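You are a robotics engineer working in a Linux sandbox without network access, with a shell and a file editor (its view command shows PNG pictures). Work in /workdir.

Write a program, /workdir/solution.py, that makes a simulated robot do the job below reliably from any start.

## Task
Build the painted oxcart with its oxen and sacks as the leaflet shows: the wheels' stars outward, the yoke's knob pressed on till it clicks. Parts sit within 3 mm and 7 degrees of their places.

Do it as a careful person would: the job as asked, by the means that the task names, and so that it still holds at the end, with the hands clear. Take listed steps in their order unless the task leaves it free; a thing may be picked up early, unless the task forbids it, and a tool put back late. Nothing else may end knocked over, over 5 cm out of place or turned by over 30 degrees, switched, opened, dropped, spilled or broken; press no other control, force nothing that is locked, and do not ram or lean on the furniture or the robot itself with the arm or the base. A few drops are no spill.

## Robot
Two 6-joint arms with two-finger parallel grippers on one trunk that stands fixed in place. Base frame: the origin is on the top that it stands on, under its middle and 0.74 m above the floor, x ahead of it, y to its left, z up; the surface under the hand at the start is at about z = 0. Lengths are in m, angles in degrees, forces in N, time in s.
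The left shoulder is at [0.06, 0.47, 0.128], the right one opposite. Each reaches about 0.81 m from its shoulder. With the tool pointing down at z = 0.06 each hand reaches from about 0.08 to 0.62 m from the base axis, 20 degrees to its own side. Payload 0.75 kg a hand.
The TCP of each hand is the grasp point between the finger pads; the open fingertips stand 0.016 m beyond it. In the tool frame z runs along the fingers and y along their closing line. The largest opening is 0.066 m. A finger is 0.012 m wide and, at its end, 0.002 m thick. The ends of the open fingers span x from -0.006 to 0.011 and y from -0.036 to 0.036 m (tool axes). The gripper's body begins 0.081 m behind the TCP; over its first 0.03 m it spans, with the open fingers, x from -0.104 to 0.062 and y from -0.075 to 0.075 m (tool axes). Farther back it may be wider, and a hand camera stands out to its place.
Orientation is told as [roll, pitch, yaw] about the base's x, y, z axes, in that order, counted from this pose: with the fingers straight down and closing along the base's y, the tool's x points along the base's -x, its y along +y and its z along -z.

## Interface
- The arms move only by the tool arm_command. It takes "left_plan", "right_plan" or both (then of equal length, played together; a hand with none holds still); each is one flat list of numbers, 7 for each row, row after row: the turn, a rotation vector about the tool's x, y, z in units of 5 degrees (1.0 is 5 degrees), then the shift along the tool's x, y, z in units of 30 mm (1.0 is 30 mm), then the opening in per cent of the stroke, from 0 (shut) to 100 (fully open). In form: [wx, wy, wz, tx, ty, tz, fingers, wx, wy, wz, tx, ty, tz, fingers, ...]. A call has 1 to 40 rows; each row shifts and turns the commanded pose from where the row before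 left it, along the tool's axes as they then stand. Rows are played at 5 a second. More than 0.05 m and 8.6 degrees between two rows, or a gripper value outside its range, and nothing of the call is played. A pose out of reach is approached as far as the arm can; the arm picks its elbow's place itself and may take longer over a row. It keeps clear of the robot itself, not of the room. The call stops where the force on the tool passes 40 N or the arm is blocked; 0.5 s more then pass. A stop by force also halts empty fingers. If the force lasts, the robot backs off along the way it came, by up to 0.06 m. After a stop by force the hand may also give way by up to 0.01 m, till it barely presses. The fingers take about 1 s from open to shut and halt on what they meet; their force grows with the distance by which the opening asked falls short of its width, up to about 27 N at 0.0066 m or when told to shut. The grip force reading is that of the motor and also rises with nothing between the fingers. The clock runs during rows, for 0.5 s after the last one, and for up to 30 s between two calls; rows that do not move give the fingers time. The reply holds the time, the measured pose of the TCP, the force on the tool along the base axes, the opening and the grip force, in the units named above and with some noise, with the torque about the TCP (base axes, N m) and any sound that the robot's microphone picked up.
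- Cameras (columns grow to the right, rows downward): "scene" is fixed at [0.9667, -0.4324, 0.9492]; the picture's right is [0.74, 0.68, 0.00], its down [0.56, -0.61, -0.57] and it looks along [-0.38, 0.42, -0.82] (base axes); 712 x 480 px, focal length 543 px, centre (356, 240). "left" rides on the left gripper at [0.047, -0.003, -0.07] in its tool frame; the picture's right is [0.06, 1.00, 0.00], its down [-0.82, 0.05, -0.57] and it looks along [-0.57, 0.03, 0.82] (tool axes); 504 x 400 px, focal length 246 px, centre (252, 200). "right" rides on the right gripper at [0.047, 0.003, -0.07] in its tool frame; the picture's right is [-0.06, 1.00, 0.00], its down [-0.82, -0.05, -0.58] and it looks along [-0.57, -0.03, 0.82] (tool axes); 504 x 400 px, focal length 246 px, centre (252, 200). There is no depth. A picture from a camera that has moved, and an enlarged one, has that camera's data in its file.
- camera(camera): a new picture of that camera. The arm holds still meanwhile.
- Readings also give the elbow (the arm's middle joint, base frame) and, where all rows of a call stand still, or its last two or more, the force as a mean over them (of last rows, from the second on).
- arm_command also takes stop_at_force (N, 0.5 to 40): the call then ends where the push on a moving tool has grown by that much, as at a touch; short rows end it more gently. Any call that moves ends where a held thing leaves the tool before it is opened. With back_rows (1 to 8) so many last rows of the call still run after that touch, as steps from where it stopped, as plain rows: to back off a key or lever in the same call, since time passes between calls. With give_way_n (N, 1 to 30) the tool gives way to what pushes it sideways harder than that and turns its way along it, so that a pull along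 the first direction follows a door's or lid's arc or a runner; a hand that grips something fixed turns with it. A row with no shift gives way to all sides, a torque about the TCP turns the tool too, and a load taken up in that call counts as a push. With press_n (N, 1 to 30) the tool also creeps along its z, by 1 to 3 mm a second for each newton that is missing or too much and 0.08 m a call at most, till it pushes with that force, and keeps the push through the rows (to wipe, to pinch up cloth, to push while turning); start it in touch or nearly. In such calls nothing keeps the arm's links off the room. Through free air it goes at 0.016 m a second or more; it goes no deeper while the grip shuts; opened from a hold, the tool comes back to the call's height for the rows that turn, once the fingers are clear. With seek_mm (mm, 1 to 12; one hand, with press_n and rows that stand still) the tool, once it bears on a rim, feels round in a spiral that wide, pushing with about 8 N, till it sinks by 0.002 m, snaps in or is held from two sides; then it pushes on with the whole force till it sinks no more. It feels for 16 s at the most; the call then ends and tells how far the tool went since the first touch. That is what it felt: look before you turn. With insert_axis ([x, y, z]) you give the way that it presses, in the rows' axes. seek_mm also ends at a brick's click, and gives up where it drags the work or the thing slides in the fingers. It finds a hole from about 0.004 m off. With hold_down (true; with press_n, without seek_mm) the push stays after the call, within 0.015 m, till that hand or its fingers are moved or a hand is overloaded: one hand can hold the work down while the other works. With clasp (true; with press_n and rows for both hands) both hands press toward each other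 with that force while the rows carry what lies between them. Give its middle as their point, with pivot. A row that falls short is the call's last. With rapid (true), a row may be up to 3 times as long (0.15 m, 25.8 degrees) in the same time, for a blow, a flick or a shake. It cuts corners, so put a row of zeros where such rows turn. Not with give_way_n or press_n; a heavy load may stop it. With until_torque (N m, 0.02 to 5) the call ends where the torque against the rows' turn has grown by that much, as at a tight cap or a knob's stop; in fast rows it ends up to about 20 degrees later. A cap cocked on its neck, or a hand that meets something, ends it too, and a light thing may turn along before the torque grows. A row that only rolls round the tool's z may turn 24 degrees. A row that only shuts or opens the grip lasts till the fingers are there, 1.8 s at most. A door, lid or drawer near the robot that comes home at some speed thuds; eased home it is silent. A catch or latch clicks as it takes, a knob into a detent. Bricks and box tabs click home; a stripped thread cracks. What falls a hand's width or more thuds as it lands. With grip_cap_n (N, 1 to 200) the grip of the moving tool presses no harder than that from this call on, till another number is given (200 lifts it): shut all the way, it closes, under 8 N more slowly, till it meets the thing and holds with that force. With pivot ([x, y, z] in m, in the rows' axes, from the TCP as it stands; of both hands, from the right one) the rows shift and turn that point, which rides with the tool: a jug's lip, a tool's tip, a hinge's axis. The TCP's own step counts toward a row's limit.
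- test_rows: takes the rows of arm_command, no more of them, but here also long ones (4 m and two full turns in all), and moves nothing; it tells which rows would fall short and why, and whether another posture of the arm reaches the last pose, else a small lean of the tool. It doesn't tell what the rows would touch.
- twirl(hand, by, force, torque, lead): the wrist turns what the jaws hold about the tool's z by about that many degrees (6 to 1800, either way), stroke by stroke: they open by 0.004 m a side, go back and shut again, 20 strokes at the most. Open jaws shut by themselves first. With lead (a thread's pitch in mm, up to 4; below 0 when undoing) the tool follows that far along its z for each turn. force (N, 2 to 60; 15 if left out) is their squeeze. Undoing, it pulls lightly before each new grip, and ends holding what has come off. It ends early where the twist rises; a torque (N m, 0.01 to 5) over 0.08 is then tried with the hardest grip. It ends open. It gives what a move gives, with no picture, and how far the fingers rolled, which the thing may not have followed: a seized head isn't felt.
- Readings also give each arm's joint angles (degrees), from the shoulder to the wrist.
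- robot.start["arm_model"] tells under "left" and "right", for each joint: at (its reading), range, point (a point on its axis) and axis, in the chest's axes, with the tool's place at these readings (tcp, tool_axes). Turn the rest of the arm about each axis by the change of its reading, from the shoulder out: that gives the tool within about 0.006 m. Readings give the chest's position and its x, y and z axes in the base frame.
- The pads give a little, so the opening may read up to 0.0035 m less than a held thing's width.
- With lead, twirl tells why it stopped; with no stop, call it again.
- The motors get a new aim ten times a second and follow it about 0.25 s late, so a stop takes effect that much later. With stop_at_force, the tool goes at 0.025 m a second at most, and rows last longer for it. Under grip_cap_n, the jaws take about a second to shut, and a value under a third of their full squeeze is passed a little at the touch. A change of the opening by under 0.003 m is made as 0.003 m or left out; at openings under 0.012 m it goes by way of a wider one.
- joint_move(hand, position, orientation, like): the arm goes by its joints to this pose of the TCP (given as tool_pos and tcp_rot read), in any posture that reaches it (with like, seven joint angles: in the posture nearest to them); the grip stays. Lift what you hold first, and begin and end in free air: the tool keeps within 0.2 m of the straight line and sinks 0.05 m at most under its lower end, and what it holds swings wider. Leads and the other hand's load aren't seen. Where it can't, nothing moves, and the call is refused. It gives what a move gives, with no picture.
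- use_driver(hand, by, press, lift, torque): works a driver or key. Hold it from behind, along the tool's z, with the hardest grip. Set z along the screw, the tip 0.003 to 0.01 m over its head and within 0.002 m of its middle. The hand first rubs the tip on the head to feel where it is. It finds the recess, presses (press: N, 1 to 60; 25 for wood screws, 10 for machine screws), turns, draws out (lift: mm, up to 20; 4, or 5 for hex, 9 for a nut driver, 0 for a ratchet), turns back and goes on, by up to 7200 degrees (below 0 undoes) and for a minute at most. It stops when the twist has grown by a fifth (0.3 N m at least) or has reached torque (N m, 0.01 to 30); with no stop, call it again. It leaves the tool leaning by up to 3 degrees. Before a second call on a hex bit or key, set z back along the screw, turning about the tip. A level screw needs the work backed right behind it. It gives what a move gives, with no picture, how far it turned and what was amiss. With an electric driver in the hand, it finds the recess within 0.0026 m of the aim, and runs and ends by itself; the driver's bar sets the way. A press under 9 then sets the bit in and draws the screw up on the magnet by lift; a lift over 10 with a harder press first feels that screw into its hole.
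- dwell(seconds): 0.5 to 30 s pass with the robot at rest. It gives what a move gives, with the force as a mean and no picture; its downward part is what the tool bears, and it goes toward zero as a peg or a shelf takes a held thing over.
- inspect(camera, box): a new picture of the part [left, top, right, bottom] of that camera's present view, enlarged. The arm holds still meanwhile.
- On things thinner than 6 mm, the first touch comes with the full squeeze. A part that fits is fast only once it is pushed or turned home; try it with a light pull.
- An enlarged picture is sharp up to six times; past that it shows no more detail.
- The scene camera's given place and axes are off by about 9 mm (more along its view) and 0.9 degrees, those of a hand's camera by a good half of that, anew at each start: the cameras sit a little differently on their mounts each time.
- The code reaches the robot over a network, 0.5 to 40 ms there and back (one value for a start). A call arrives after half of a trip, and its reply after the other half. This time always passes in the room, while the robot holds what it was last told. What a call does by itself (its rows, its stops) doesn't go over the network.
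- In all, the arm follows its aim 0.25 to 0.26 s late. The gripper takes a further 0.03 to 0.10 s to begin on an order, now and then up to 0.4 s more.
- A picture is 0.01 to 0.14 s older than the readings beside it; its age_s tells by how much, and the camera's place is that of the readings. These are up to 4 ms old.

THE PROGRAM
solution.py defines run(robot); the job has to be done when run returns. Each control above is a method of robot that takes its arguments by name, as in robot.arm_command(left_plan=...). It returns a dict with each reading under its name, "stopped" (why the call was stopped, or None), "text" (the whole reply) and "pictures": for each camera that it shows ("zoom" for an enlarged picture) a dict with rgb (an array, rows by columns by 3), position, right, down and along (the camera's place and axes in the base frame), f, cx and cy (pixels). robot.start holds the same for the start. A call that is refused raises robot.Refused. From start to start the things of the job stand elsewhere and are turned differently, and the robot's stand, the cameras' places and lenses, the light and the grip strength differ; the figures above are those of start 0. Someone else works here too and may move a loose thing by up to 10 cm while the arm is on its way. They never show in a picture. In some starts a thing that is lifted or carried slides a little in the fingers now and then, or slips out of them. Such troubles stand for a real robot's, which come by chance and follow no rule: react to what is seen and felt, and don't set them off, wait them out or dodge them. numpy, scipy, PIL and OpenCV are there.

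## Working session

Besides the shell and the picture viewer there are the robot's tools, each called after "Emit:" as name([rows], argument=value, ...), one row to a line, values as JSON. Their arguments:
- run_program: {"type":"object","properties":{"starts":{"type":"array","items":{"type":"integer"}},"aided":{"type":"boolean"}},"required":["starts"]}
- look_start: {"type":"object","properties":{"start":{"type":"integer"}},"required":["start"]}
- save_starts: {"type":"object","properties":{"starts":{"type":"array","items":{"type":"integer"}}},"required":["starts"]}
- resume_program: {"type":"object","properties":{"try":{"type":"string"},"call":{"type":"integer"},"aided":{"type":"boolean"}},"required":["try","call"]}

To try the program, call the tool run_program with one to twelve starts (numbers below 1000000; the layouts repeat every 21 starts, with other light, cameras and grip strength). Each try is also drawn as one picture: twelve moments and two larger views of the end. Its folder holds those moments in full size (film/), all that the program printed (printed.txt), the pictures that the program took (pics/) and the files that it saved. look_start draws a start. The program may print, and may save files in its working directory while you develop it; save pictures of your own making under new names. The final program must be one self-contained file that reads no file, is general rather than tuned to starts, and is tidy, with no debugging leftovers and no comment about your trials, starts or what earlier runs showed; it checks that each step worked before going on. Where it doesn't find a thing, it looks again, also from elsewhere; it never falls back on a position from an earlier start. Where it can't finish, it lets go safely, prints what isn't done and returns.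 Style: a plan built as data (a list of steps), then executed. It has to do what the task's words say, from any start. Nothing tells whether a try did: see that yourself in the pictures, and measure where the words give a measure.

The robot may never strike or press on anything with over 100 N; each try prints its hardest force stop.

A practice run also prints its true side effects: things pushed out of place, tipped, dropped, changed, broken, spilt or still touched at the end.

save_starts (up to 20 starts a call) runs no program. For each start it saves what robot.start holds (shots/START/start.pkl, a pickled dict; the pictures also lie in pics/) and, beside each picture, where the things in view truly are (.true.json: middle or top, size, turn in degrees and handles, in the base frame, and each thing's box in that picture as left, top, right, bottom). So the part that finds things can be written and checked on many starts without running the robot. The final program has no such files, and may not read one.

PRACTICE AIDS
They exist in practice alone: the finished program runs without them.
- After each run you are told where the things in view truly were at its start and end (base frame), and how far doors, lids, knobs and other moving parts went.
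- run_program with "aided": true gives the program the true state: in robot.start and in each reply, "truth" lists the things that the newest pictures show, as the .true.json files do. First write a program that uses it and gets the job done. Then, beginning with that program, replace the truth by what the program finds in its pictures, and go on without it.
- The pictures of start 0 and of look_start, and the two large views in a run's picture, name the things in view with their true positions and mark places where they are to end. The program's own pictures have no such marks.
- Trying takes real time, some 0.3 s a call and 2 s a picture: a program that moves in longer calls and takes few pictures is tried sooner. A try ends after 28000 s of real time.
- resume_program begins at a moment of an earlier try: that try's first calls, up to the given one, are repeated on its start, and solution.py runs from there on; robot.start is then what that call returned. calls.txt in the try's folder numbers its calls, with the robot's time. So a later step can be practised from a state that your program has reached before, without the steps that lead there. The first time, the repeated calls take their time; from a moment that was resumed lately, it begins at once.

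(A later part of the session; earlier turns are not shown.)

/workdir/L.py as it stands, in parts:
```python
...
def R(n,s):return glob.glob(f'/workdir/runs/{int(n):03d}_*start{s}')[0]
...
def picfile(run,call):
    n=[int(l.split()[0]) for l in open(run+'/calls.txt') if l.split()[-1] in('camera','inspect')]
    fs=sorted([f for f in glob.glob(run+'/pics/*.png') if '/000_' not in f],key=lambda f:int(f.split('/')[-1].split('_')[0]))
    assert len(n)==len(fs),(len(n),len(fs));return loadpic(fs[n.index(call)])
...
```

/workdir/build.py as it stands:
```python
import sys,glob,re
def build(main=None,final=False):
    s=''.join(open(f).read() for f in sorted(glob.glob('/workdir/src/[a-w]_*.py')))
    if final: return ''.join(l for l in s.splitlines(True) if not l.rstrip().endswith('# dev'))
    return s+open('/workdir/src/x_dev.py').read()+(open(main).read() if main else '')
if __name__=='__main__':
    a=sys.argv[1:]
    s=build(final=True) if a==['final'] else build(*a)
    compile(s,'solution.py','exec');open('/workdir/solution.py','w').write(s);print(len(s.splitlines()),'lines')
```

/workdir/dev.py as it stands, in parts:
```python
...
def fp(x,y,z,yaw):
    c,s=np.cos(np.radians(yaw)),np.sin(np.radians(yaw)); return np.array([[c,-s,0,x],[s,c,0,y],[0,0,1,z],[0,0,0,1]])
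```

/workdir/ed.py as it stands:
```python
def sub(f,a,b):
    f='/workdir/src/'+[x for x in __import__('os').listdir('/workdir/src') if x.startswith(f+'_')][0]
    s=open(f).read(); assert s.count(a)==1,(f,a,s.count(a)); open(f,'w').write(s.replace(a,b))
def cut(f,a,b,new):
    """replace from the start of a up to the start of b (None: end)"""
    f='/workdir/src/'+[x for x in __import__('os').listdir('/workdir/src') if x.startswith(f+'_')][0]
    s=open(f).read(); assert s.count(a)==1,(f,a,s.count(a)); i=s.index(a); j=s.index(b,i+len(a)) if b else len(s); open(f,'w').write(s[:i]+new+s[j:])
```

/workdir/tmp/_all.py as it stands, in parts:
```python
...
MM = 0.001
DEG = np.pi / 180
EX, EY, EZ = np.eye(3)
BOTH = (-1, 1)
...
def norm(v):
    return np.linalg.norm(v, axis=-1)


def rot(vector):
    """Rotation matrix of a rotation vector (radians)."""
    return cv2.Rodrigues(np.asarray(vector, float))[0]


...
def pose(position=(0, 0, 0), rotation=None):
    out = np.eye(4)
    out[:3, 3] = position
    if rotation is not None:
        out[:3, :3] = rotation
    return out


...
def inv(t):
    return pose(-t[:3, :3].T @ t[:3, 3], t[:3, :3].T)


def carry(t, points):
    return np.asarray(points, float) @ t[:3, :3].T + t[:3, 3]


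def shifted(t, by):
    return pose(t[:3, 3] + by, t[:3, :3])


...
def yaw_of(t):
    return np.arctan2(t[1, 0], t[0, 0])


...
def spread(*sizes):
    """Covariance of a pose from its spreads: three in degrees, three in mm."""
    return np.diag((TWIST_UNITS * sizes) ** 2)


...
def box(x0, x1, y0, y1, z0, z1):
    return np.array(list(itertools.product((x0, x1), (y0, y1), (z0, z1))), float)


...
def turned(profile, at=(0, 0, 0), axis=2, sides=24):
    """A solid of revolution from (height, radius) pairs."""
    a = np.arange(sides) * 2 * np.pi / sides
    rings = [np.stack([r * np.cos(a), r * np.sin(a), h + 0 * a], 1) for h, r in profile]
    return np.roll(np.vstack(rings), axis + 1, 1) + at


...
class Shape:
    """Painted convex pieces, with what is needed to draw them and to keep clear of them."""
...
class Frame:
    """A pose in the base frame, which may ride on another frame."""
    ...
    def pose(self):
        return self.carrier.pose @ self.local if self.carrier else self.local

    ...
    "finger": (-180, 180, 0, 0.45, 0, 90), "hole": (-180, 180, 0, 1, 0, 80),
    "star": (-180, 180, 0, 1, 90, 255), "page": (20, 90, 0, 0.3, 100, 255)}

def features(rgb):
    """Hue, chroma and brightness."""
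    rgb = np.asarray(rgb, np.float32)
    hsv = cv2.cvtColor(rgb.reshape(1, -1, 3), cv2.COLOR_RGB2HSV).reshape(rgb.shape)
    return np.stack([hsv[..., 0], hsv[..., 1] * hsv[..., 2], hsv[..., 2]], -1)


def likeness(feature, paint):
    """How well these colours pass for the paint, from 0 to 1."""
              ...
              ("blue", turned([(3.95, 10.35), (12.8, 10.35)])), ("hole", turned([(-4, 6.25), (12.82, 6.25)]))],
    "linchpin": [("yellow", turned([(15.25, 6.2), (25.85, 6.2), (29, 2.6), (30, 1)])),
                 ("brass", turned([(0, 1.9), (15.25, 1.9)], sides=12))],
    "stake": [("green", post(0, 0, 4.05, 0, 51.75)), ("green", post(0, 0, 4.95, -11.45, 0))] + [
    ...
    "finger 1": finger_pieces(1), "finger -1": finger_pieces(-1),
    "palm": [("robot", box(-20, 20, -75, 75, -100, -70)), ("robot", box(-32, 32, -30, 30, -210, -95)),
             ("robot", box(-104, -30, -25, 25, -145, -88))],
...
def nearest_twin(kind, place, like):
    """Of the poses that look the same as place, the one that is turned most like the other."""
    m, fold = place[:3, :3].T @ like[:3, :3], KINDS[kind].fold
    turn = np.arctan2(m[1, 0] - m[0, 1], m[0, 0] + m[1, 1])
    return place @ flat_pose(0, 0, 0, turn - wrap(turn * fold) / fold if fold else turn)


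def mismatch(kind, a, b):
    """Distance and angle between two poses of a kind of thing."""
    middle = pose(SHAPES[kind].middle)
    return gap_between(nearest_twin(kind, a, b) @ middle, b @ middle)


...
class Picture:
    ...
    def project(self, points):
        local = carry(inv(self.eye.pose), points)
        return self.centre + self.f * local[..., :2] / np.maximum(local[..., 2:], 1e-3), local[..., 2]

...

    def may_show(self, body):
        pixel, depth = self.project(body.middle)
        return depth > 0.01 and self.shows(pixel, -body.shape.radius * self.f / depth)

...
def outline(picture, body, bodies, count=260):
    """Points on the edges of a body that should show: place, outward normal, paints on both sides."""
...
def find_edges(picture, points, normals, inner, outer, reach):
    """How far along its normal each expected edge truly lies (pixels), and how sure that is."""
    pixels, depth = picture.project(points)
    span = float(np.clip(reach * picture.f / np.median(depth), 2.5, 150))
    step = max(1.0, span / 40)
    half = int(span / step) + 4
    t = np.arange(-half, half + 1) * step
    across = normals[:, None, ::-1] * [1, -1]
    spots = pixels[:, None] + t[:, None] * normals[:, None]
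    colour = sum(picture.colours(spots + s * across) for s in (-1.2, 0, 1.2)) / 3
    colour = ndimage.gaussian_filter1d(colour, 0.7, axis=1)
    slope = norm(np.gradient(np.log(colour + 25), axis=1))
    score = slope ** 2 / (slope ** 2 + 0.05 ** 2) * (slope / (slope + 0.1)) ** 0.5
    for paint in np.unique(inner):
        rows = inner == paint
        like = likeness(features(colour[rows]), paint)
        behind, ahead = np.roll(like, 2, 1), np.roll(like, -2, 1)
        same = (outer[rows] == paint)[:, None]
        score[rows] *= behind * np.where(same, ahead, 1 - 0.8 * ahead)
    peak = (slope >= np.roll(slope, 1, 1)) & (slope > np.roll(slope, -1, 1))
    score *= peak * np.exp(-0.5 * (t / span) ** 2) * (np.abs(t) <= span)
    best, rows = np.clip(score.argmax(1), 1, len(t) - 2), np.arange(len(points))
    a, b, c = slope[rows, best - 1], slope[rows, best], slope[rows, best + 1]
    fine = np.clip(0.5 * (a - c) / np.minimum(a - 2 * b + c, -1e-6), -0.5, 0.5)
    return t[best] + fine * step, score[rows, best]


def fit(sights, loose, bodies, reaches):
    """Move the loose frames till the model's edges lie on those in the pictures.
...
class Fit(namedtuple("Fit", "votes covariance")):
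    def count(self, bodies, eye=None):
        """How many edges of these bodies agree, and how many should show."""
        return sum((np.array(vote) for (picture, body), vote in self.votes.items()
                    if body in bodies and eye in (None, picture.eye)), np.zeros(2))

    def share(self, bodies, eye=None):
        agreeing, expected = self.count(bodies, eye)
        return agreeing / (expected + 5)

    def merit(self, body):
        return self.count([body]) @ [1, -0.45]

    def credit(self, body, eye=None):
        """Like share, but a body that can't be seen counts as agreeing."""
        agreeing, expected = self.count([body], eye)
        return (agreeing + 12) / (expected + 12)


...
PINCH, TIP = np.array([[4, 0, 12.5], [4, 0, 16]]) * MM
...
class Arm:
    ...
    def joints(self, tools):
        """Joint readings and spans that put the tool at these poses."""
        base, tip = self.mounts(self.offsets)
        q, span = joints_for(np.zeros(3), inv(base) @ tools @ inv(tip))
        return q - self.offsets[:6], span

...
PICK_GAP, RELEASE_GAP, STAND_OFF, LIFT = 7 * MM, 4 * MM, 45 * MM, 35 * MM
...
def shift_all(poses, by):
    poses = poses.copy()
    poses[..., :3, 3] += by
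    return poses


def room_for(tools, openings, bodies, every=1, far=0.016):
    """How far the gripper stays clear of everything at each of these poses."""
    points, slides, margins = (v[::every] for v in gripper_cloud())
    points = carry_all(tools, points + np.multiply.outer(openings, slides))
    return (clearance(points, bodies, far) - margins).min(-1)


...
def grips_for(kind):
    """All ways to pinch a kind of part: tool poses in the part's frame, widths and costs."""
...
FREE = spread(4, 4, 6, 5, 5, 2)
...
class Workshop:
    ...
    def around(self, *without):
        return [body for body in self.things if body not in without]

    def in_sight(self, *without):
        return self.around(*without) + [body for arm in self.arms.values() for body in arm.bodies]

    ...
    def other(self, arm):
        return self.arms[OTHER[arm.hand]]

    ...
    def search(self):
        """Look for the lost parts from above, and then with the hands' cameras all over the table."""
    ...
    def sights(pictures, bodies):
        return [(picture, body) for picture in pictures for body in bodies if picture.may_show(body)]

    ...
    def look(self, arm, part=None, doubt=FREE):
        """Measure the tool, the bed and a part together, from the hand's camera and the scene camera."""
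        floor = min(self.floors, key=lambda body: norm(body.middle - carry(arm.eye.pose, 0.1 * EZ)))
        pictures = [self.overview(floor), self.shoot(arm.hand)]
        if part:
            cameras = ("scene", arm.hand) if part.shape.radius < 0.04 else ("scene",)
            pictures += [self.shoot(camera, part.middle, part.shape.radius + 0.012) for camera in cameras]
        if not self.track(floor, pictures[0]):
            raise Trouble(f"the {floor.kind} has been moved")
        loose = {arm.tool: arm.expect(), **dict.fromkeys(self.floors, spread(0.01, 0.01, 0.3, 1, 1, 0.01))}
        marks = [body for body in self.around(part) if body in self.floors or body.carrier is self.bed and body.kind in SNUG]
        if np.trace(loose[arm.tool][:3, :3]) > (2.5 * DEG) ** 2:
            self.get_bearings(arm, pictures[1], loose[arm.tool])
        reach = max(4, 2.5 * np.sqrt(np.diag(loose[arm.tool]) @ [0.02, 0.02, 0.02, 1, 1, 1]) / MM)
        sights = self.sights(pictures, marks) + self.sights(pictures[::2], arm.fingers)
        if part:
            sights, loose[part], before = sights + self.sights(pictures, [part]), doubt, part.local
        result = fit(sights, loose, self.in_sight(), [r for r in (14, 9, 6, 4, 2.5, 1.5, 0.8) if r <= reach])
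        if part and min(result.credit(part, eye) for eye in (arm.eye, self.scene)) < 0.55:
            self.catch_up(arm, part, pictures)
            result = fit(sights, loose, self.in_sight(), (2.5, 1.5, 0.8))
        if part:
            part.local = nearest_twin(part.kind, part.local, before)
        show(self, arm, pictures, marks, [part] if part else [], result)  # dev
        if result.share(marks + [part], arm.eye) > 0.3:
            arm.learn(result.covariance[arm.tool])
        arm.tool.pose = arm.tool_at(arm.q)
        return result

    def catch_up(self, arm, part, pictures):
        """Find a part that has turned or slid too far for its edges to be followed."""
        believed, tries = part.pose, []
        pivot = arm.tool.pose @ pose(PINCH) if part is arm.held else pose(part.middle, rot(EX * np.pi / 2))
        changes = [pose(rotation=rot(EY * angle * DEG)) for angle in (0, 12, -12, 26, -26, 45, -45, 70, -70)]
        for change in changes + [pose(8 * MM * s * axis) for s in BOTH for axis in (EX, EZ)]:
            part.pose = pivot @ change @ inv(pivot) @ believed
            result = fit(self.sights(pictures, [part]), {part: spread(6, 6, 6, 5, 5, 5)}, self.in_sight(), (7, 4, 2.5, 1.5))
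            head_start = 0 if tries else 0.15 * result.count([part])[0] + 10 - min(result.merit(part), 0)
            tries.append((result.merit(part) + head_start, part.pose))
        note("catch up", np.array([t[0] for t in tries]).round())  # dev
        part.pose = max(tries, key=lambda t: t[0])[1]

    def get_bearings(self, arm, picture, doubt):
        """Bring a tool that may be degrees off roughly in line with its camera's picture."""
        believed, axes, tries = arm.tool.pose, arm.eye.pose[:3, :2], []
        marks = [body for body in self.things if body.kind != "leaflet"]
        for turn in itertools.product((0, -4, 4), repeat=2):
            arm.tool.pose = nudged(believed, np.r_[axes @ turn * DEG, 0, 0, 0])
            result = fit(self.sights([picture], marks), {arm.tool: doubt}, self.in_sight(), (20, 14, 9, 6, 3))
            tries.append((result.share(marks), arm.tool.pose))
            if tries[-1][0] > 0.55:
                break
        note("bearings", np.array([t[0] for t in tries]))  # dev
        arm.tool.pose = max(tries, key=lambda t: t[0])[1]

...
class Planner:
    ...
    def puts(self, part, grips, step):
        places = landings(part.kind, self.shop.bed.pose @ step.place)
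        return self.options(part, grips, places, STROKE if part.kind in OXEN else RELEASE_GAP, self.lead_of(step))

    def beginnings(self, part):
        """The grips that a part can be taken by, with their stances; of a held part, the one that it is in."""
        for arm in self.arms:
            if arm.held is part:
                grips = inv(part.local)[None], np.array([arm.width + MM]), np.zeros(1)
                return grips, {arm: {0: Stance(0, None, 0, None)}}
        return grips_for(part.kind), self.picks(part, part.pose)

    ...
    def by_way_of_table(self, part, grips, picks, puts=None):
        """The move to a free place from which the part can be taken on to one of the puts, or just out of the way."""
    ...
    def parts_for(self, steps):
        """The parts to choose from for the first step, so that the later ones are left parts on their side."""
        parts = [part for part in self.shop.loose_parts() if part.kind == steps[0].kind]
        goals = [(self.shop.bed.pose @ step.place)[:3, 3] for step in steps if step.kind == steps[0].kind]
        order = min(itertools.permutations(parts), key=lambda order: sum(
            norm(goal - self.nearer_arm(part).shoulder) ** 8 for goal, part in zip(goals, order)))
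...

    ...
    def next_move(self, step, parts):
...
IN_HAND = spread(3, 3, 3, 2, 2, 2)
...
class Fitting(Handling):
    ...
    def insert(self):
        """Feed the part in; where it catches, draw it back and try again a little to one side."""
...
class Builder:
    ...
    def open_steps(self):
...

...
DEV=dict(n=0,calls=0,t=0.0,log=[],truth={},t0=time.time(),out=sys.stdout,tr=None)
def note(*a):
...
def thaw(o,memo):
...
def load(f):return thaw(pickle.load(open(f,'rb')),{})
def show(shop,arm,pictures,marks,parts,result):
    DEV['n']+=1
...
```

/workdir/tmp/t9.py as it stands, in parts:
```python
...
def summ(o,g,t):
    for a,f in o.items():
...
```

View /workdir/tmp/m1.png

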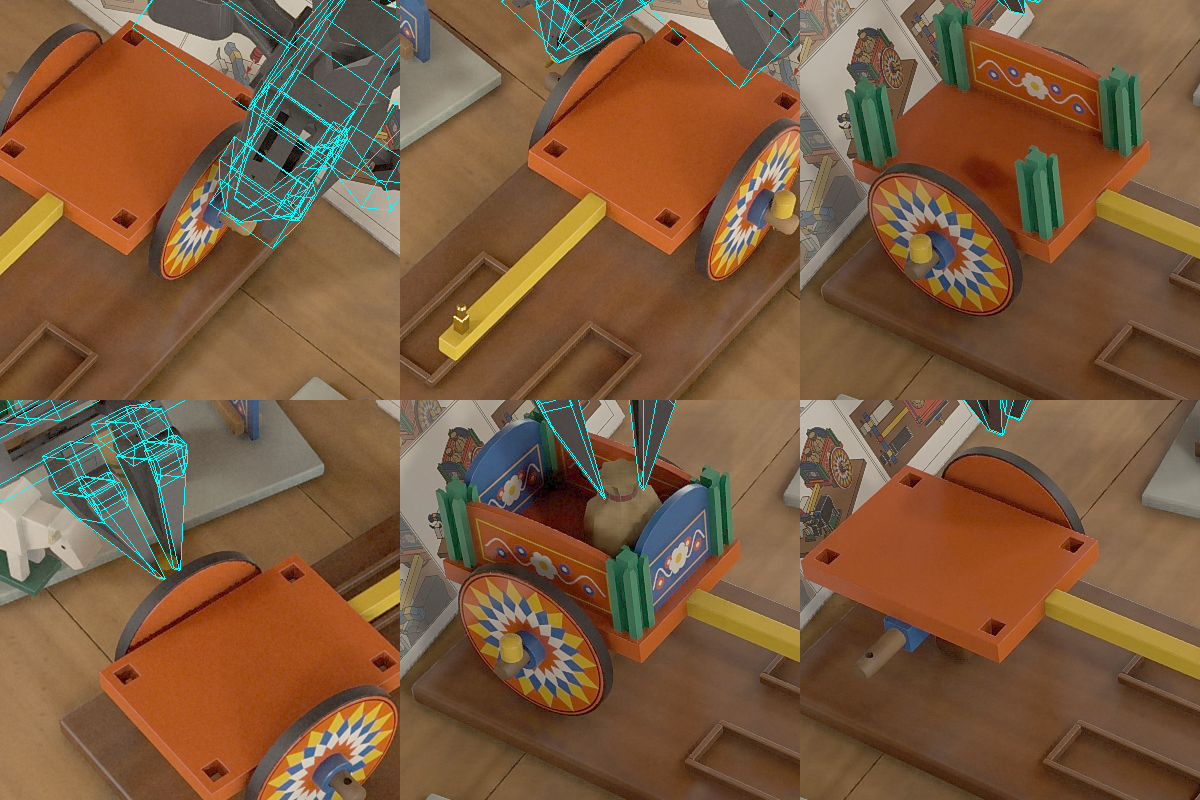

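```bash
cd /workdir && cp -r src tmp/src_029 && cat > tmp/ed1.py <<'EOF'
import sys;sys.path.insert(0,'/workdir')
from ed import *
sub('b','''"page": (20, 90, 0, 0.3, 100, 255)}''','''"page": (20, 90, 0, 0.3, 100, 255), "sheen": (20, 58, 0.45, 1, 22, 255)}''')
sub('d','''        like = likeness(features(colour[rows]), paint)
        behind, ahead = np.roll(like, 2, 1), np.roll(like, -2, 1)
''','''        feature, rim = features(colour[rows]), "sheen" if paint in ("yellow", "brass") else paint
        behind, ahead = np.roll(likeness(feature, rim), 2, 1), np.roll(likeness(feature, paint), -2, 1)
''')
sub('c','box(-20, 20, -75, 75, -100, -70)','box(-24, 24, -75, 75, -100, -70)')
EOF
python3 tmp/ed1.py; cat > tmp/q4.py <<'EOF'
from L import *
import re
D=[]
for run in sorted(glob.glob('runs/017_*')):
    for l in open(run+'/out.txt'):
        m=re.search(r'look(\d+) .*linchpin ([\d.]+)/([\d.]+)',l)
        if m and float(m[2])>.6 and float(m[3])>.6:
            shop,arm,P,marks,parts,tr=load(f'{run}/look{int(m[1]):03d}.pkl');D.append((P[2:],parts[0],arm.bodies[:4]+[shop.bed],parts[0].local))
D=D[::2];print(len(D))
def shape(p):
    r,z0,z1,h,e,rs=p
    return Shape([("yellow",turned([(z0,r),(z1,r)]+[(z1+h*t,r*(1-t)**e) for t in (.35,.7,.92)]+[(z1+h,.5)])),("brass",turned([(0,rs),(z0,rs)],sides=12))])
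def cost(p):
    S=shape(p);tot=n=0
    for P,b,B,loc in D:
        b.shape=S;b.local=loc
        fit([(x,b) for x in P],{b:FREE},B,(1.2,))
        for x in P:
            s=outline(x,b,B)
            if s is None or len(s[0])<3:continue
            off,sure=find_edges(x,*s,1.0*MM);z=x.f/x.project(b.middle)[1]*MM
            tot+=np.sum((sure>.1)*np.exp(-(off/z/.2)**2));n+=len(off)
    return tot/n
p=np.array([6.2,15.25,25.85,4.1,.5,1.9]);st=np.array([.1,.3,.4,.5,.1,.07]);c=cost(p);print(c)
for it in range(4):
    for i in range(6):
        for s in (1,-1):
            q=p.copy();q[i]+=s*st[i];d=cost(q)
            if d>c:p,c=q,d;break
    st*=.7;print(p,c,flush=True)
EOF
time ./py tmp/q4.py
```

```text
50
0.6656057365941578
[ 6.1  14.95 25.85  3.6   0.6   1.97] 0.7120396472939439
[ 6.1  14.95 25.85  3.25  0.6   1.97] 0.7122251245238671
[ 6.1  14.95 25.85  3.25  0.6   1.97] 0.7122251245238671
[ 6.1  14.95 25.85  3.25  0.6   1.97] 0.7122251245238671
real	0m33.600s
user	0m33.487s
sys	0m0.096s
```

```bash
cd /workdir && cat > tmp/ed1.py <<'EOF'
import sys;sys.path.insert(0,'/workdir')
from ed import *
sub('c','''turned([(15.25, 6.2), (25.85, 6.2), (29, 2.6), (30, 1)])),
                 ("brass", turned([(0, 1.9), (15.25, 1.9)], sides=12))],''','''turned([(15, 6.1), (25.9, 6.1), (27.1, 4.7), (28.4, 2.9), (29.5, 0.5)])),
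                 ("brass", turned([(0, 1.97), (15, 1.97)], sides=12))],''')
cut('h','        if part:\n            sights, loose[part], before','        show(self','''        if part:
            sights, loose[part], before = sights + self.sights(pictures, [part]), doubt, part.local
        result = fit(sights, loose, self.in_sight(), [r for r in (14, 9, 6, 4, 2.5, 1.5, 0.8) if r <= reach])
        if part:
            slipped = part is arm.held and np.dot(mismatch(part.kind, before, part.local), (1, 0.02)) > 1.5 * MM
            if slipped or min(result.credit(part, eye) for eye in (arm.eye, self.scene)) < 0.6:
                self.catch_up(arm, part, pictures, Frame(before, part.carrier).pose)
                result = fit(sights, loose, self.in_sight(), (1.5, 0.8))
            part.local = nearest_twin(part.kind, part.local, before)
''')
cut('h','    def catch_up','    def get_bearings','''    def catch_up(self, arm, part, pictures, before):
        """Choose between a part that has stayed, one that was followed, and one that has turned or slid farther."""
        pivot = arm.tool.pose @ pose(PINCH) if part is arm.held else pose(part.middle, rot(EX * np.pi / 2))
        changes = [pose(rotation=rot(EY * angle * DEG)) for angle in (0, 12, -12, 26, -26, 45, -45, 70, -70)]
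        changes += [pose(8 * MM * s * axis) for s in BOTH for axis in (EX, EZ)]
        tries = []
        for part.pose in [before, part.pose] + [pivot @ change @ inv(pivot) @ before for change in changes]:
            reaches = (7, 4, 2.5, 1.5) if len(tries) > 1 else (1.5, 1.5)
            result = fit(self.sights(pictures, [part]), {part: spread(6, 6, 6, 5, 5, 5)}, self.in_sight(), reaches)
            head_start = (0.15 * result.count([part])[0] + 10 - min(result.merit(part), 0)) * max(1 - len(tries) / 2, 0)
            tries.append((result.merit(part) + head_start, part.pose))
        note("catch up", np.array([t[0] for t in tries]).round())  # dev
        part.pose = max(tries, key=lambda t: t[0])[1]

''')
EOF
python3 tmp/ed1.py; cat > tmp/replay.py <<'EOF'
# replay.py RUN KIND [starts]: re-estimate held parts with the present code
from L import *
import re
sys.path.insert(0,'tmp');from acc import NAMES
DEV['out']=open('/dev/null','w');kind=sys.argv[2];G=note.__globals__;G['show']=lambda *a:None
for run in sorted(glob.glob(f'runs/{int(sys.argv[1]):03d}_*')):
    if sys.argv[3:] and run.split('start')[1] not in sys.argv[3:]:continue
    prev=None;out=run[9:]
    for l in open(run+'/out.txt'):
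        if 'STEP GET' in l:prev=None
        m=re.search(r'look(\d+) .* '+kind+r' ([\d.]+)/([\d.]+)',l)
        if not m:continue
        shop,arm,P,marks,parts,tr=load(f'{run}/look{int(m[1]):03d}.pkl');b=parts[0]
        if arm.held is not b:prev=None;continue
        old=b.local
        if prev is None:out+='\n  ';first=None
        else:b.local=prev
        it=iter(P);shop.shoot=lambda *a:next(it)
        r=shop.look(arm,b,IN_HAND);prev=b.local
        first=prev if first is None else first
        d,a=mismatch(kind,first,prev);do,ao=mismatch(kind,old,prev)
        t=min([t for t in tr if t['name']==NAMES.get(kind)] or [None],key=lambda t:t and norm(t['centre']-b.middle))
        tilt=np.arccos(b.pose[2,2])/DEG
        out+=f"{m[1]}:{r.share([b],arm.eye)*100:.0f}/{r.share([b],shop.scene)*100:.0f}"+(f" mv{d/MM:.1f},{a/DEG:.0f}" if d>MM or a>3*DEG else '')+(f" OLD{do/MM:.1f},{ao/DEG:.0f}" if do>MM or ao>3*DEG else '')+(f" TILT{tilt:.0f}v{t['tilt']}" if t and kind!='wheel' and norm(t['centre']-b.middle)<.03 and abs(tilt-t['tilt'])>3.5 else '')+'  '
    print(out,flush=True)
EOF
time ./py tmp/replay.py 17 linchpin
```

```text
start0
  48:89/94  49:89/73  50:91/75  51:85/0 mv1.2,1 OLD2.4,1  
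  55:87/87  56:88/0 OLD3.5,1  57:92/0 mv1.1,1 OLD1.4,0  58:96/0 mv2.0,3 OLD2.1,3  
start1
  41:90/91  42:94/86 OLD0.3,3  43:98/78  44:95/0 OLD4.0,47  45:94/55 OLD6.1,45  46:85/0 OLD5.9,43  47:87/64 mv15.4,14 OLD14.7,58 TILT60v89  
  52:77/0 TILT4v178  53:64/64 mv0.7,4 TILT2v177  54:79/47 OLD6.4,23 TILT2v176  55:82/59 OLD1.1,19 TILT24v155  56:93/84 OLD0.8,17 TILT19v159  
  61:96/89  62:92/94  63:94/93  64:90/94 OLD6.1,2  
  68:94/93  69:87/91  70:97/89 OLD0.7,14  71:94/45 mv0.3,4 OLD2.7,21  72:94/72 mv0.7,4 OLD1.3,28  73:95/70 mv0.6,4 OLD1.4,32  74:92/78 mv0.7,4 OLD7.1,33  75:89/81 mv0.8,4 OLD15.7,33  
start10
  41:93/96  42:92/91  43:93/90  44:88/90  
  48:91/94  49:85/88  50:91/67  51:96/0 mv1.1,2 OLD1.4,5  
start12
  46:91/94  47:92/86 mv1.2,2  48:97/65 OLD1.5,1  49:94/0 mv1.1,1 OLD4.5,1  
  53:90/88  54:89/94  55:94/90  56:91/81 mv1.3,2  
start18
  40:93/93  41:90/64  42:93/0  43:92/0 mv1.2,1 OLD1.9,1  
  47:93/97  48:88/89 mv1.4,2  49:96/94 mv1.5,2  50:94/95 mv1.5,1  
start2
  41:96/86  42:92/74 OLD1.4,0  43:96/77 mv1.1,1 OLD1.3,0  44:89/0 OLD4.1,53  
  50:85/94  
start3
  53:92/95  54:90/71  55:92/79  56:90/0 OLD1.4,2  
  60:95/95  61:93/81  62:95/62  63:95/0 OLD1.1,1  
start4
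  41:96/94  42:92/81 OLD1.4,1  43:96/62 OLD1.7,1  44:93/0 OLD1.2,1  
  48:82/84  49:87/88  50:94/91  51:93/76  
start5
  43:96/95  44:91/82 OLD0.6,4  45:94/88  46:92/88 mv1.5,5 OLD5.4,5  47:96/87 mv1.7,6 OLD2.8,4  48:96/71 mv1.4,7 OLD2.3,3  
  52:96/88  53:91/0 OLD1.4,1  54:97/0 OLD2.0,1  55:97/0 OLD3.4,1  
start6
  43:94/95  44:95/92 mv1.8,1 OLD0.8,4  45:87/90 mv1.4,1 OLD1.1,4  46:89/38 mv1.4,1  
  50:93/93  51:93/90  52:96/0  53:95/0 OLD1.5,1  
start7
  45:95/0  46:93/0  47:95/0  48:92/0 OLD3.9,54  49:96/0 mv6.3,44 OLD1.5,8 TILT10v3  50:90/0 mv6.8,44 OLD1.6,8 TILT9v2  51:90/0 mv6.6,47 OLD8.8,18 TILT6v2  
  55:89/90  56:91/90  57:92/85  58:95/0 OLD1.4,1  
start8
  46:95/92  
real	0m59.098s
user	0m58.784s
sys	0m0.292s
```

```bash
cd /workdir && cat > tmp/ed1.py <<'EOF'
import sys;sys.path.insert(0,'/workdir')
from ed import *
sub('h','self.scene)) < 0.6:','self.scene)) < 0.7:')
sub('h','45, -45, 70, -70)]','45, -45, 70, -70, 180)]')
EOF
python3 tmp/ed1.py; python3 - <<'EOF'
s=open('/workdir/tmp/replay.py').read()
s=s.replace("for run in sorted","SH=[];ER=[];from acc import err\nfor run in sorted",1)
s=s.replace("if prev is None:out+='\\n  ';first=None","e0=err(shop,b,tr)\n        if prev is None:first=None")
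s=s.replace("        out+=f\"{m[1]}:","        SH.append((r.share([b],arm.eye),r.credit(b,shop.scene)));e1=err(shop,b,tr)\n        if e1 is not None and norm(e1)<30 and abs(carry(inv(shop.bed.pose),b.middle)[1])<.13:ER.append((norm(e0),norm(e1)))\n        if do>2.5*MM or ao>5*DEG:out+=f\" e{e0 is not None and norm(e0):.1f}>{e1 is not None and norm(e1):.1f} {m[1]}:")
s=s.replace("    print(out,flush=True)","    if len(out)>9:print(out,flush=True)\nprint(kind,len(SH),'share',np.percentile(SH,[5,50],axis=0).ravel(),'err old/new',len(ER) and np.percentile(ER,[50,90,100],axis=0).ravel())")
open('/workdir/tmp/replay2.py','w').write(s)
EOF
(for k in wheel side sack "white ox" knob linchpin; do ./py tmp/replay2.py 17 "$k" 0 3 4 5 6 7 10; done > tmp/o1.txt 2>&1 &
for k in stake gate "black ox" yoke; do ./py tmp/replay2.py 17 "$k" 0 3 4 5 6 7 10; done > tmp/o2.txt 2>&1; wait); cat tmp/o1.txt tmp/o2.txt | cut -c1-300
```

```text
Still running in the background as job /tmp/bash_jobs.1000/edf2e144650d (pid 7518).
```

```bash
cd /workdir && cat tmp/o1.txt tmp/o2.txt | cut -c1-420; cat tmp/t9.py | head -30; ls runs/017_start8/at*.pkl | tail -14 | head -5
```

```text
wheel 73 share [0.71 0.86 0.82 0.92] err old/new [1.37 1.43 2.11 2.21 3.34 3.28]
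start5 e0.7>3.0 91:58/95 mv2.6,1 OLD2.6,0   e1.0>1.6 92:0/96 mv2.2,2 OLD2.6,0  
side 70 share [0.58 0.74 0.78 0.96] err old/new [1.16 1.08 2.31 2.47 3.61 3.59]
start3 e1.8>1.2 132:35/57 mv3.7,7 OLD0.8,6   e2.3>1.5 134:38/65 mv5.8,10 OLD1.0,5   e1.8>0.9 135:41/59 mv6.3,11 OLD1.4,6  
start7 e1.5>1.8 151:24/16 mv1.3,3 OLD1.6,5  
sack 104 share [0.3  0.4  0.43 0.65] err old/new [1.14 1.14 2.32 2.27 3.02 3.22]
white ox 90 share [0.57 0.64 0.72 0.79] err old/new [3.15 3.13 3.79 3.83 4.08 4.11]
start7 e0.0>0.0 223:96/0 mv1.3,7 OLD1.9,15   e0.0>0.0 224:94/20 mv0.9,5 OLD1.0,8   e0.0>0.0 225:94/0 mv1.2,6 OLD1.7,13   e0.0>0.0 226:85/0 mv1.5,8 OLD4.7,21   e0.0>0.0 227:88/44 mv1.6,3 OLD3.9,28   e0.0>0.0 228:52/59 mv1.6,11 OLD3.6,26  
knob 35 share [0.53 0.5  0.74 0.93] err old/new 0
start0 e1.1>2.8 56:88/0 OLD3.5,1  
start5 e3.5>2.8 46:92/88 mv1.5,5 OLD5.4,5   e1.8>2.8 47:96/87 mv1.7,6 OLD2.8,4   e2.8>1.9 55:97/0 OLD3.4,1  
start7 e4.7>1.6 48:92/0 OLD3.9,54   e3.9>5.3 49:96/0 mv6.3,44 OLD1.5,8 TILT10v3   e1.6>2.7 50:90/0 mv6.8,44 OLD1.6,8 TILT9v2   e7.8>4.1 51:90/0 mv6.6,47 OLD8.8,18 TILT6v2  
linchpin 61 share [0.87 0.88 0.93 1.  ] err old/new [1.37 1.57 3.61 3.08 7.79 5.34]
stake 118 share [0.67 0.82 0.81 0.94] err old/new [1.1  1.05 1.71 1.74 2.7  2.7 ]
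gate 70 share [0.5  0.77 0.73 0.93] err old/new [1.37 1.31 2.58 2.61 3.46 3.91]
start3 e0.0>0.0 193:3/71 OLD18.9,9  
black ox 153 share [0.51 0.56 0.72 0.82] err old/new 0
yoke 38 share [0.42 0.9  0.71 0.95] err old/new 0
from L import *
sys.path.insert(0,'tmp');from t3 import sim
def state(f,name):
    shop=load(f'tmp/lay{f}.pkl')[0];k=[s.name for s in PLAN].index(name)
    print(sim(shop,PLAN[:k]));return shop,Planner(shop),PLAN[k]
def summ(o,g,t):
    for a,f in o.items():
        print('   ',t,a.hand,len(f),' '.join(f"{n}:{f[n].cost:.1f}" for n in few_best(f,8)),*[f[n].tool[:3,2] for n in few_best(f,1)])
if __name__=='__main__':
  for a in sys.argv[1:]:
    f,name=a.split(':');shop,P,s=state(f,name);print(a,shop.bed.pose[:3,3],round(yaw_of(shop.bed.pose)/DEG),[x.offsets[9:12]/MM for x in P.arms])
    g=grips_for(s.kind)
    for p in shop.loose_parts():
        if p.kind==s.kind:
            print(p.kind,p.pose[:3,3]/MM,p.pose[:3,2]);summ(P.picks(p,p.pose),g,'pick');last=p
    summ(P.puts(last,g,s),g,'put')
    m=P.next_move(s,P.parts_for(PLAN[[t.name for t in PLAN].index(s.name):]));print(m.cost,m.arm and m.arm.hand,m.step and m.step.name)
runs/017_start8/at340.pkl
runs/017_start8/at425.pkl
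runs/017_start8/at447.pkl
runs/017_start8/at450.pkl
runs/017_start8/at453.pkl
```

```bash
cd /workdir && python3 -c "
from ed import *
sub('c','[(15, 6.1), (25.9, 6.1),','[(15, 6.17), (25.9, 6.17),')"; sed -n '/^\[425 /,/^\[447 /p' runs/017_start8/out.txt | cut -c1-170; cat > tmp/q5.py <<'EOF'
from L import *
sys.path.insert(0,'tmp');from t9 import summ
for f in ('runs/017_start8/at425.pkl','runs/017_start8/at447.pkl','runs/017_start2/at454.pkl','runs/017_start2/at479.pkl'):
    shop,b=load(f);P=b.planner;s=b.open_steps()[0];parts=P.parts_for(b.open_steps());p=parts[0]
    print(f,s.name,shop.bed.pose[:3,3],yaw_of(shop.bed.pose)/DEG,[(x.pose[:3,3],x.pose[2,2]) for x in shop.things if x.kind=='linchpin'],p.pose[:3,3],dict(b.pushes).values())
    g,picks=P.beginnings(p)
    if len(g[0])>1:summ(picks,g,'pick')
    summ(P.puts(p,g,s),g,'put');summ(P.puts(p,grips_for(p.kind),s),g,'allput')
    for d in (P.by_way_of_table,P.by_way_of_other_hand):
        m=d(p,g,picks,P.puts(p,grips_for(p.kind),s));print(d.__name__,m.cost,m.arm and (m.put.tool[:3,3],m.put.tool[:3,2],(m.put.tool@inv(m.grip))[:3,2]))
EOF
./py tmp/q5.py
```

```text
[425 394] STEP GET left linchpin STOP linchpin L 8.83 z [ 0.12 -0.67 -0.73] x [-0.13  0.72 -0.68]
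[430 416] look44 left dtool [ 0.45  0.47  0.07 -1.96 -0.69  0.02] share 0.72 0.76 linchpin 0.97/0.87
[436 418] look45 left dtool [ 0.12  0.18 -0.07 -0.57 -0.06 -0.38] share 0.68 0.76 linchpin 0.98/0.87
[440 423] grasp miss [-0.19  0.4   0.16] width 10.8 12.0
[447 426] look46 left dtool [ 0.02 -0.03 -0.09  0.46 -0.36  0.12] share 0.79 0.73 linchpin 0.91/0.86
runs/017_start8/at425.pkl left linchpin [0.41 0.07 0.  ] 179.88121285999443 [(array([ 0.42,  0.5 , -0.  ]), np.float64(0.9995220508720133)), (array([0.39, 0.21, 0.01]), np.float64(0.14240037713347556))] [ 0.42  0.5  -0.  ] dict_values([2, 1])
    pick left 48 45:0.0 9:0.0 46:0.1 8:0.1 44:0.2 10:0.2 11:0.3 43:0.3 [-0.03  0.01 -1.  ]
    pick right 0 
    put left 0 
    put right 36 49:0.9 5:0.9 13:1.0 41:1.0 50:1.0 4:1.0 14:1.5 40:1.5 [ 0.11  0.63 -0.77]
    allput left 0 
    allput right 36 49:0.9 5:0.9 13:1.0 41:1.0 50:1.0 4:1.0 14:1.5 40:1.5 [ 0.11  0.63 -0.77]
by_way_of_table 8.831434785154714 (array([ 0.36, -0.12,  0.03]), array([ 0.12, -0.67, -0.73]), array([-0.17,  0.98,  0.12]))
by_way_of_other_hand inf None
runs/017_start8/at447.pkl left linchpin [0.41 0.07 0.  ] 179.96149780351354 [(array([0.41, 0.5 , 0.03]), np.float64(0.9981282030962675)), (array([0.39, 0.21, 0.01]), np.float64(0.14240037713347556))] [0.41 0.5  0.03] dict_values([2, 1])
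    put left 0 
    put right 1 0:1.3 [ 0.09  0.62 -0.78]
    allput left 0 
    allput right 36 49:0.9 5:0.9 13:1.0 41:1.0 50:1.0 4:1.0 14:1.5 40:1.5 [ 0.11  0.63 -0.77]
by_way_of_table inf None
by_way_of_other_hand inf None
runs/017_start2/at454.pkl left linchpin [ 0.44  0.02 -0.  ] -1.7531007492111632 [(array([ 0.54, -0.38,  0.01]), np.float64(0.999837566781723)), (array([ 0.5 , -0.22,  0.01]), np.float64(0.16853143456532446))] [ 0.54 -0.38  0.01] dict_values([1, 2])
    pick left 0 
    pick right 48 45:0.0 9:0.0 46:0.0 8:0.0 47:0.1 7:0.1 44:0.1 10:0.1 [-0.02  0.   -1.  ]
    put left 59 12:0.9 42:0.9 13:1.0 41:1.0 11:1.2 43:1.2 5:1.5 49:1.5 [-0.02 -0.5  -0.87]
    put right 0 
    allput left 59 12:0.9 42:0.9 13:1.0 41:1.0 11:1.2 43:1.2 5:1.5 49:1.5 [-0.02 -0.5  -0.87]
    allput right 0 
by_way_of_table 11.150367732132294 (array([ 0.33, -0.15,  0.02]), array([ 0.09, -0.54, -0.84]), array([-0.17,  0.98,  0.12]))
by_way_of_other_hand inf None
runs/017_start2/at479.pkl left linchpin [ 0.44  0.02 -0.  ] -1.6447676914023137 [(array([ 0.54, -0.38,  0.05]), np.float64(0.9988288019888424)), (array([ 0.5 , -0.22,  0.01]), np.float64(0.16853143456532446))] [ 0.54 -0.38  0.05] dict_values([1, 2])
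    put left 1 0:3.8 [ 0.24 -0.74 -0.62]
    put right 0 
    allput left 59 12:0.9 42:0.9 41:1.0 13:1.0 11:1.2 43:1.2 5:1.5 49:1.5 [-0.01 -0.5  -0.87]
    allput right 0 
by_way_of_table inf None
by_way_of_other_hand inf None
```

```bash
cd /workdir && cat > tmp/q6.py <<'EOF'
from L import *
for s in (8,2):
    seen=set()
    for f in sorted(glob.glob(f'runs/017_start{s}/look*.pkl')):
        tr=pickle.load(open(f,'rb'))[-1];tr=thaw(tr,{})
        for t in tr:
            if t['name']=='linchpin' and t['centre'][2]<.03:
                k=(tuple(np.round(t['centre'],2).tolist()),t['tilt'])
                if k not in seen:seen.add(k);print(s,f[-7:-4],k)
EOF
./py tmp/q6.py; grep -n "linchpin" runs/017_start8/out.txt | head -12 | cut -c1-150;  sed -n '/^\[404 /,/^\[454 /p' runs/017_start2/out.txt | cut -c1-150
```

```text
8 001 ((0.42, 0.5, 0.02), 0)
8 005 ((0.46, -0.32, 0.02), 0)
2 001 ((0.55, -0.37, 0.02), 0)
2 001 ((0.49, 0.15, 0.02), 0)
24:[66 90] spot linchpin scene 0.88
25:[71 90] spot linchpin scene 0.13
40:[108 130] confirmed linchpin [55.6   0.83 64.95  0.85]
42:[122 133] spot linchpin left 0.37
210:[425 394] STEP GET left linchpin STOP linchpin L 8.83 z [ 0.12 -0.67 -0.73] x [-0.13  0.72 -0.68]
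211:[430 416] look44 left dtool [ 0.45  0.47  0.07 -1.96 -0.69  0.02] share 0.72 0.76 linchpin 0.97/0.87
212:[436 418] look45 left dtool [ 0.12  0.18 -0.07 -0.57 -0.06 -0.38] share 0.68 0.76 linchpin 0.98/0.87
214:[447 426] look46 left dtool [ 0.02 -0.03 -0.09  0.46 -0.36  0.12] share 0.79 0.73 linchpin 0.91/0.86
[404 399] HEARD stopped in row 15 (left hand): the held thing left the tool; the commanded pose is now the measured one []
[404 399] TROUBLE the left arm was stopped: stopped in row 15 (left hand): the held thing left the tool; the commanded pose is now the measured one
[404 399] ! lost linchpin
[413 410] spot linchpin scene 0.55
[416 420] track bed [0.42 0.81] [ 0.79  1.62 -7.61]
[416 420] look45 right dtool [-0.51  0.08 -0.04 -0.02  0.44  0.22] share 0.89 0.85
[418 420] confirmed linchpin [-107.95    0.05]
[418 420] ! lost linchpin
[422 432] look46 left dtool [ 0.01 -0.33  0.08 -0.83  0.12 -1.  ] share 0.79 0.58
[433 432] spot linchpin left 0.21
[437 443] look47 right dtool [-0.05  0.02  0.02  0.4  -1.05 -0.71] share 0.85 0.88
[448 443] spot linchpin right 0.38
[454 443] STEP GET left linchpin STOP linchpin R 11.15 z [ 0.09 -0.54 -0.84] x [-0.15  0.82 -0.55]
```

```bash
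cd /workdir && sed -n '20,44p' runs/017_start8/out.txt | cut -c1-120;  cat > tmp/q7.py <<'EOF'
from L import *
o=[]
for s,cs in ((8,(67,68,69,70,71)),(2,(409,410,411,412,413))):
    row=[]
    for c in cs:
        try:p=picfile(R(17,s),c)
        except ValueError:row.append(np.zeros((200,296,3),np.uint8));continue
        im=cv2.resize(np.asarray(p['rgb'] if isinstance(p,dict) else p.rgb),(296,200),interpolation=cv2.INTER_AREA);cv2.putText(im,f'{s}:{c}',(3,16),0,.6,(255,255,0),2);row.append(im)
    o.append(np.hstack(row))
cv2.imwrite('tmp/m1.png',np.vstack(o)[:,:,::-1])
EOF
./py tmp/q7.py
```

```text
[62 90] spot black ox scene 0.91
[63 90] spot yoke scene 0.55
[64 90] spot sack scene 0.6
[65 90] spot sack scene 0.67
[66 90] spot linchpin scene 0.88
[71 90] spot linchpin scene 0.13
[72 90] spot knob scene 0.92
[75 99] look11 right dtool [-0.2  -0.16 -0.13  0.14 -1.01  0.34] share 0.88 0.88
[77 99] confirmed yoke [45.3   0.63 53.3   0.7 ]
[80 103] look12 right dtool [-0.09  0.07 -0.2  -0.77  0.2  -0.78] share 0.69 0.9
[82 103] confirmed sack [23.8   0.67 29.1   0.59]
[85 106] look13 right dtool [-0.1   0.03  0.02 -0.41  0.39 -0.09] share 0.9 0.87
[87 106] confirmed white ox [114.85   0.83 116.4    0.83]
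[91 118] look14 left dtool [-0.06  0.08  0.07 -0.04  1.06 -0.78] share 0.83 0.67
[93 118] confirmed sack [10.65  0.48  6.55  0.48]
[96 122] look15 left dtool [ 0.24  0.2  -0.21 -0.99 -1.06 -0.08] share 0.89 0.67
[98 122] confirmed black ox [94.6   0.74 91.05  0.73]
[101 127] look16 left dtool [-0.11 -0.06 -0.11 -1.73 -0.14 -0.22] share 0.97 0.64
[103 127] confirmed knob [32.45  0.75 28.15  0.73]
[106 130] look17 left dtool [-0.14  0.08 -0.06  2.26 -0.28 -2.62] share 0.77 0.62
[108 130] confirmed linchpin [55.6   0.83 64.95  0.85]
[111 133] look18 left dtool [ 0.11 -0.07  0.09 -1.41 -0.12  0.05] share 0.75 0.67
[122 133] spot linchpin left 0.37
[125 133] ! push leaflet left [-40. 212.  38.] [ -1.15 -89.99   0.  ] 26.61 [-0.37 -0.31 -0.87] [ 0.67  0.56 -0.48]
[128 143] look19 left dtool [-0.1  -0.13 -0.13  1.87  0.58  1.53] share 0.74 0.65
```

View /workdir/tmp/m1.png

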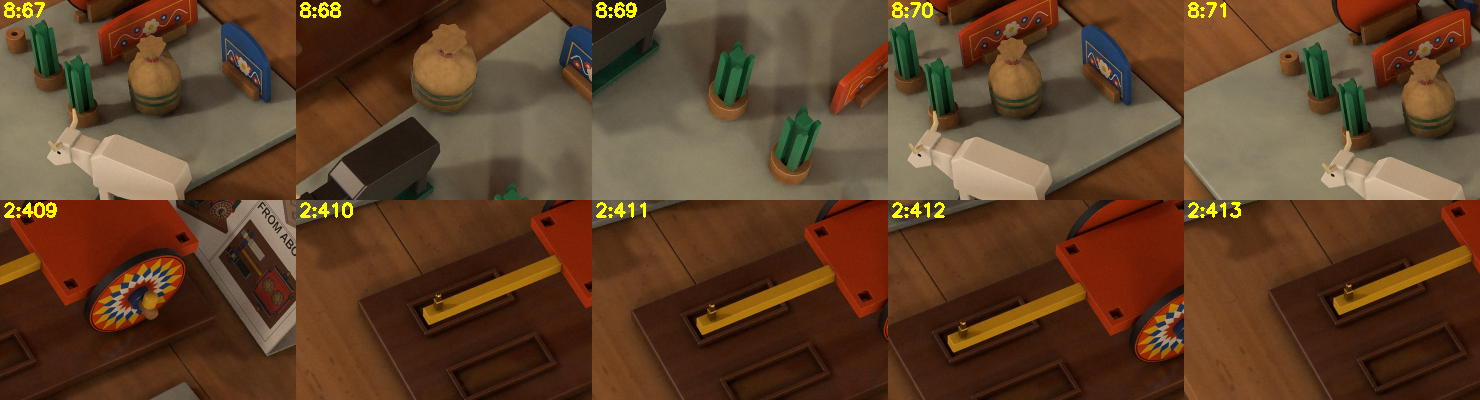

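```bash
cd /workdir && cat runs/01[67]_*/out.txt | grep confirmed | sed 's/.*confirmed //; s/\[//; s/\]//' | python3 -c "
import sys,re,collections
d=collections.defaultdict(list)
for l in sys.stdin:
    k=re.match(r'[a-z ]+',l)[0].strip();v=[float(x) for x in l[len(k):].split()];d[k].append(max(v[1::2]))
for k,v in d.items():print(k,len(v),sorted(v)[:9])"; cat runs/01[67]_*/out.txt | grep -E "spot .* (left|right) [0-9]" | sed 's/.*spot //' | tr '\n' ';'; cat > tmp/q5.py <<'EOF'
from L import *
sys.path.insert(0,'tmp');from t9 import summ
shop,b=load('runs/017_start1/at808.pkl');P=b.planner;s=b.open_steps()[0];parts=P.parts_for(b.open_steps());p=parts[0]
print('\n',inv(shop.bed.pose)@p.pose*1000)
m=P.next_move(s,parts);arm=m.arm;T=shifted(m.pick.tool,m.pick.way_out*STAND_OFF);print(m.pick,arm.width,arm.q/DEG,arm.joints(T)[0]/DEG)
B=shop.around()+shop.other(arm).bodies
print(room_for(np.array([T,arm.tool.pose]),arm.width,B,4,.035),room_for(T[None],m.pick.opening,B,4,.035))
shop,b=load('runs/017_start8/at447.pkl');P=b.planner;s=b.open_steps()[0];p=P.parts_for(b.open_steps())[0]
g,picks=P.beginnings(p);fp=P.free_places
for h in (0,1,2,3):
    P.free_places=lambda *a:shift_all(fp(*a),EZ*h*MM);print(h,P.by_way_of_table(p,g,picks,P.puts(p,grips_for(p.kind),s)).cost)
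EOF
./py tmp/q5.py
```

```text
yoke 25 [0.18, 0.18, 0.21, 0.3, 0.41, 0.46, 0.47, 0.61, 0.64]
linchpin 46 [0.05, 0.58, 0.62, 0.74, 0.75, 0.76, 0.77, 0.78, 0.82]
sack 48 [0.06, 0.1, 0.18, 0.27, 0.28, 0.34, 0.35, 0.36, 0.38]
white ox 22 [0.19, 0.22, 0.35, 0.39, 0.49, 0.49, 0.55, 0.56, 0.57]
knob 22 [0.25, 0.26, 0.75, 0.8, 0.83, 0.84, 0.84, 0.85, 0.88]
black ox 22 [0.16, 0.21, 0.22, 0.35, 0.45, 0.63, 0.64, 0.64, 0.67]
wheel 1 [0.6]
stake 2 [0.48, 0.69]
side 1 [3.28]
gate 1 [14.87]
yoke right 0.88;linchpin right 0.71;sack right 0.44;white ox right 0.73;sack left 0.37;black ox left 0.09;linchpin left 0.53;knob left 0.81;black ox left 0.11;black ox right 0.04;black ox left 0.72;linchpin right 0.75;white ox right 0.81;yoke right 0.69;sack right 0.63;sack left 0.52;linchpin left 0.57;black ox left 0.85;knob left 0.66;linchpin right 0.95;yoke right 0.88;sack right 0.58;white ox right 0.53;sack left 0.68;black ox left 0.49;knob left 0.78;linchpin left 0.95;yoke right 0.84;linchpin right 0.8;sack right 0.69;white ox right 0.65;linchpin left 0.94;black ox left 0.33;knob left 0.97;sack left 0.6;linchpin right 0.87;yoke right 0.94;sack right 0.66;white ox right 0.8;knob left 0.71;sack left 0.69;linchpin left 0.49;black ox left 0.68;yoke right 0.88;linchpin right 0.96;sack right 0.53;white ox right 0.77;sack left 0.44;linchpin left 0.0;black ox left 0.52;knob left 0.9;linchpin left 0.76;linchpin right 0.86;sack right 0.62;white ox right 0.78;yoke right 0.88;sack left 0.57;black ox left 0.67;linchpin left 0.84;knob left 0.82;wheel right 0.83;stake right 0.92;side right 0.87;stake right 0.86;gate right 0.72;yoke right 0.74;linchpin right 0.8;white ox right 0.74;sack right 0.61;black ox left 0.05;knob left 0.2;linchpin left 0.08;sack left 0.16;black ox left 0.08;knob left 0.0;linchpin left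 0.49;sack right 0.04;black ox right 0.05;knob right 0.0;sack left 0.24;black ox left 0.42;knob left 0.3;sack right 0.49;knob right 0.16;knob left 0.36;black ox left 0.08;knob left 0.2;linchpin left 0.06;black ox left 0.06;knob left 0.0;linchpin left 0.47;black ox right 0.04;knob right 0.0;black ox left 0.38;knob left 0.35;knob right 0.19;knob left 0.36;yoke right 0.9;linchpin right 0.82;white ox right 0.59;sack right 0.27;linchpin left 0.67;black ox left 0.29;sack left 0.55;knob left 0.77;sack left 0.01;black ox left 0.66;sack right 0.47;yoke right 0.86;linchpin right 0.95;sack right 0.67;white ox right 0.11;linchpin left 0.94;sack left 0.63;knob left 0.77;black ox left 0.69;white ox left 0.59;yoke right 0.92;white ox right 0.67;sack right 0.68;black ox left 0.3;linchpin left 0.56;sack left 0.6;knob left 0.78;linchpin left 0.04;black ox left 0.08;linchpin right 0.36;black ox right 0.06;black ox left 0.19;black ox right 0.13;black ox left 0.75;yoke right 0.89;linchpin right 0.92;sack right 0.67;knob left 0.9;black ox left 0.62;sack left 0.51;linchpin left 0.98;white ox left 0.15;white ox right 0.08;white ox left 0.7;linchpin left 0.0;linchpin right 0.23;linchpin left 0.31;linchpin right 0.43;sack left 0.65;linchpin left 0.21;linchpin right 0.38;linchpin left 0.08;linchpin right 0.41;white ox left 0.2;white ox right 0.1;white ox left 0.67;linchpin left 0.37;
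 [[  80.25  154.56  984.72  -89.95]
 [ -25.25  987.9  -153.01  -83.15]
 [-996.46  -12.58   83.18   16.17]
 [   0.      0.      0.   1000.  ]]
Stance(cost=np.float64(2.1594129868787966), tool=array([[-0.82,  0.01, -0.57,  0.38],
       [-0.18,  0.94,  0.28, -0.1 ],
       [ 0.54,  0.33, -0.77,  0.03],
       [ 0.  ,  0.  ,  0.  ,  1.  ]]), opening=np.float64(0.026000000000000002), way_out=array([ 0.3 , -0.15,  0.94])) 0.0657 [37.7  11.9  -9.91  1.26 80.93  0.1 ] [ 34.49  46.12 -32.55  34.32  95.82  29.63]
[-0.    0.03] [0.01]
0 inf
1 7.076415022479169
2 5.866084526843463
3 5.1004717967842925
```

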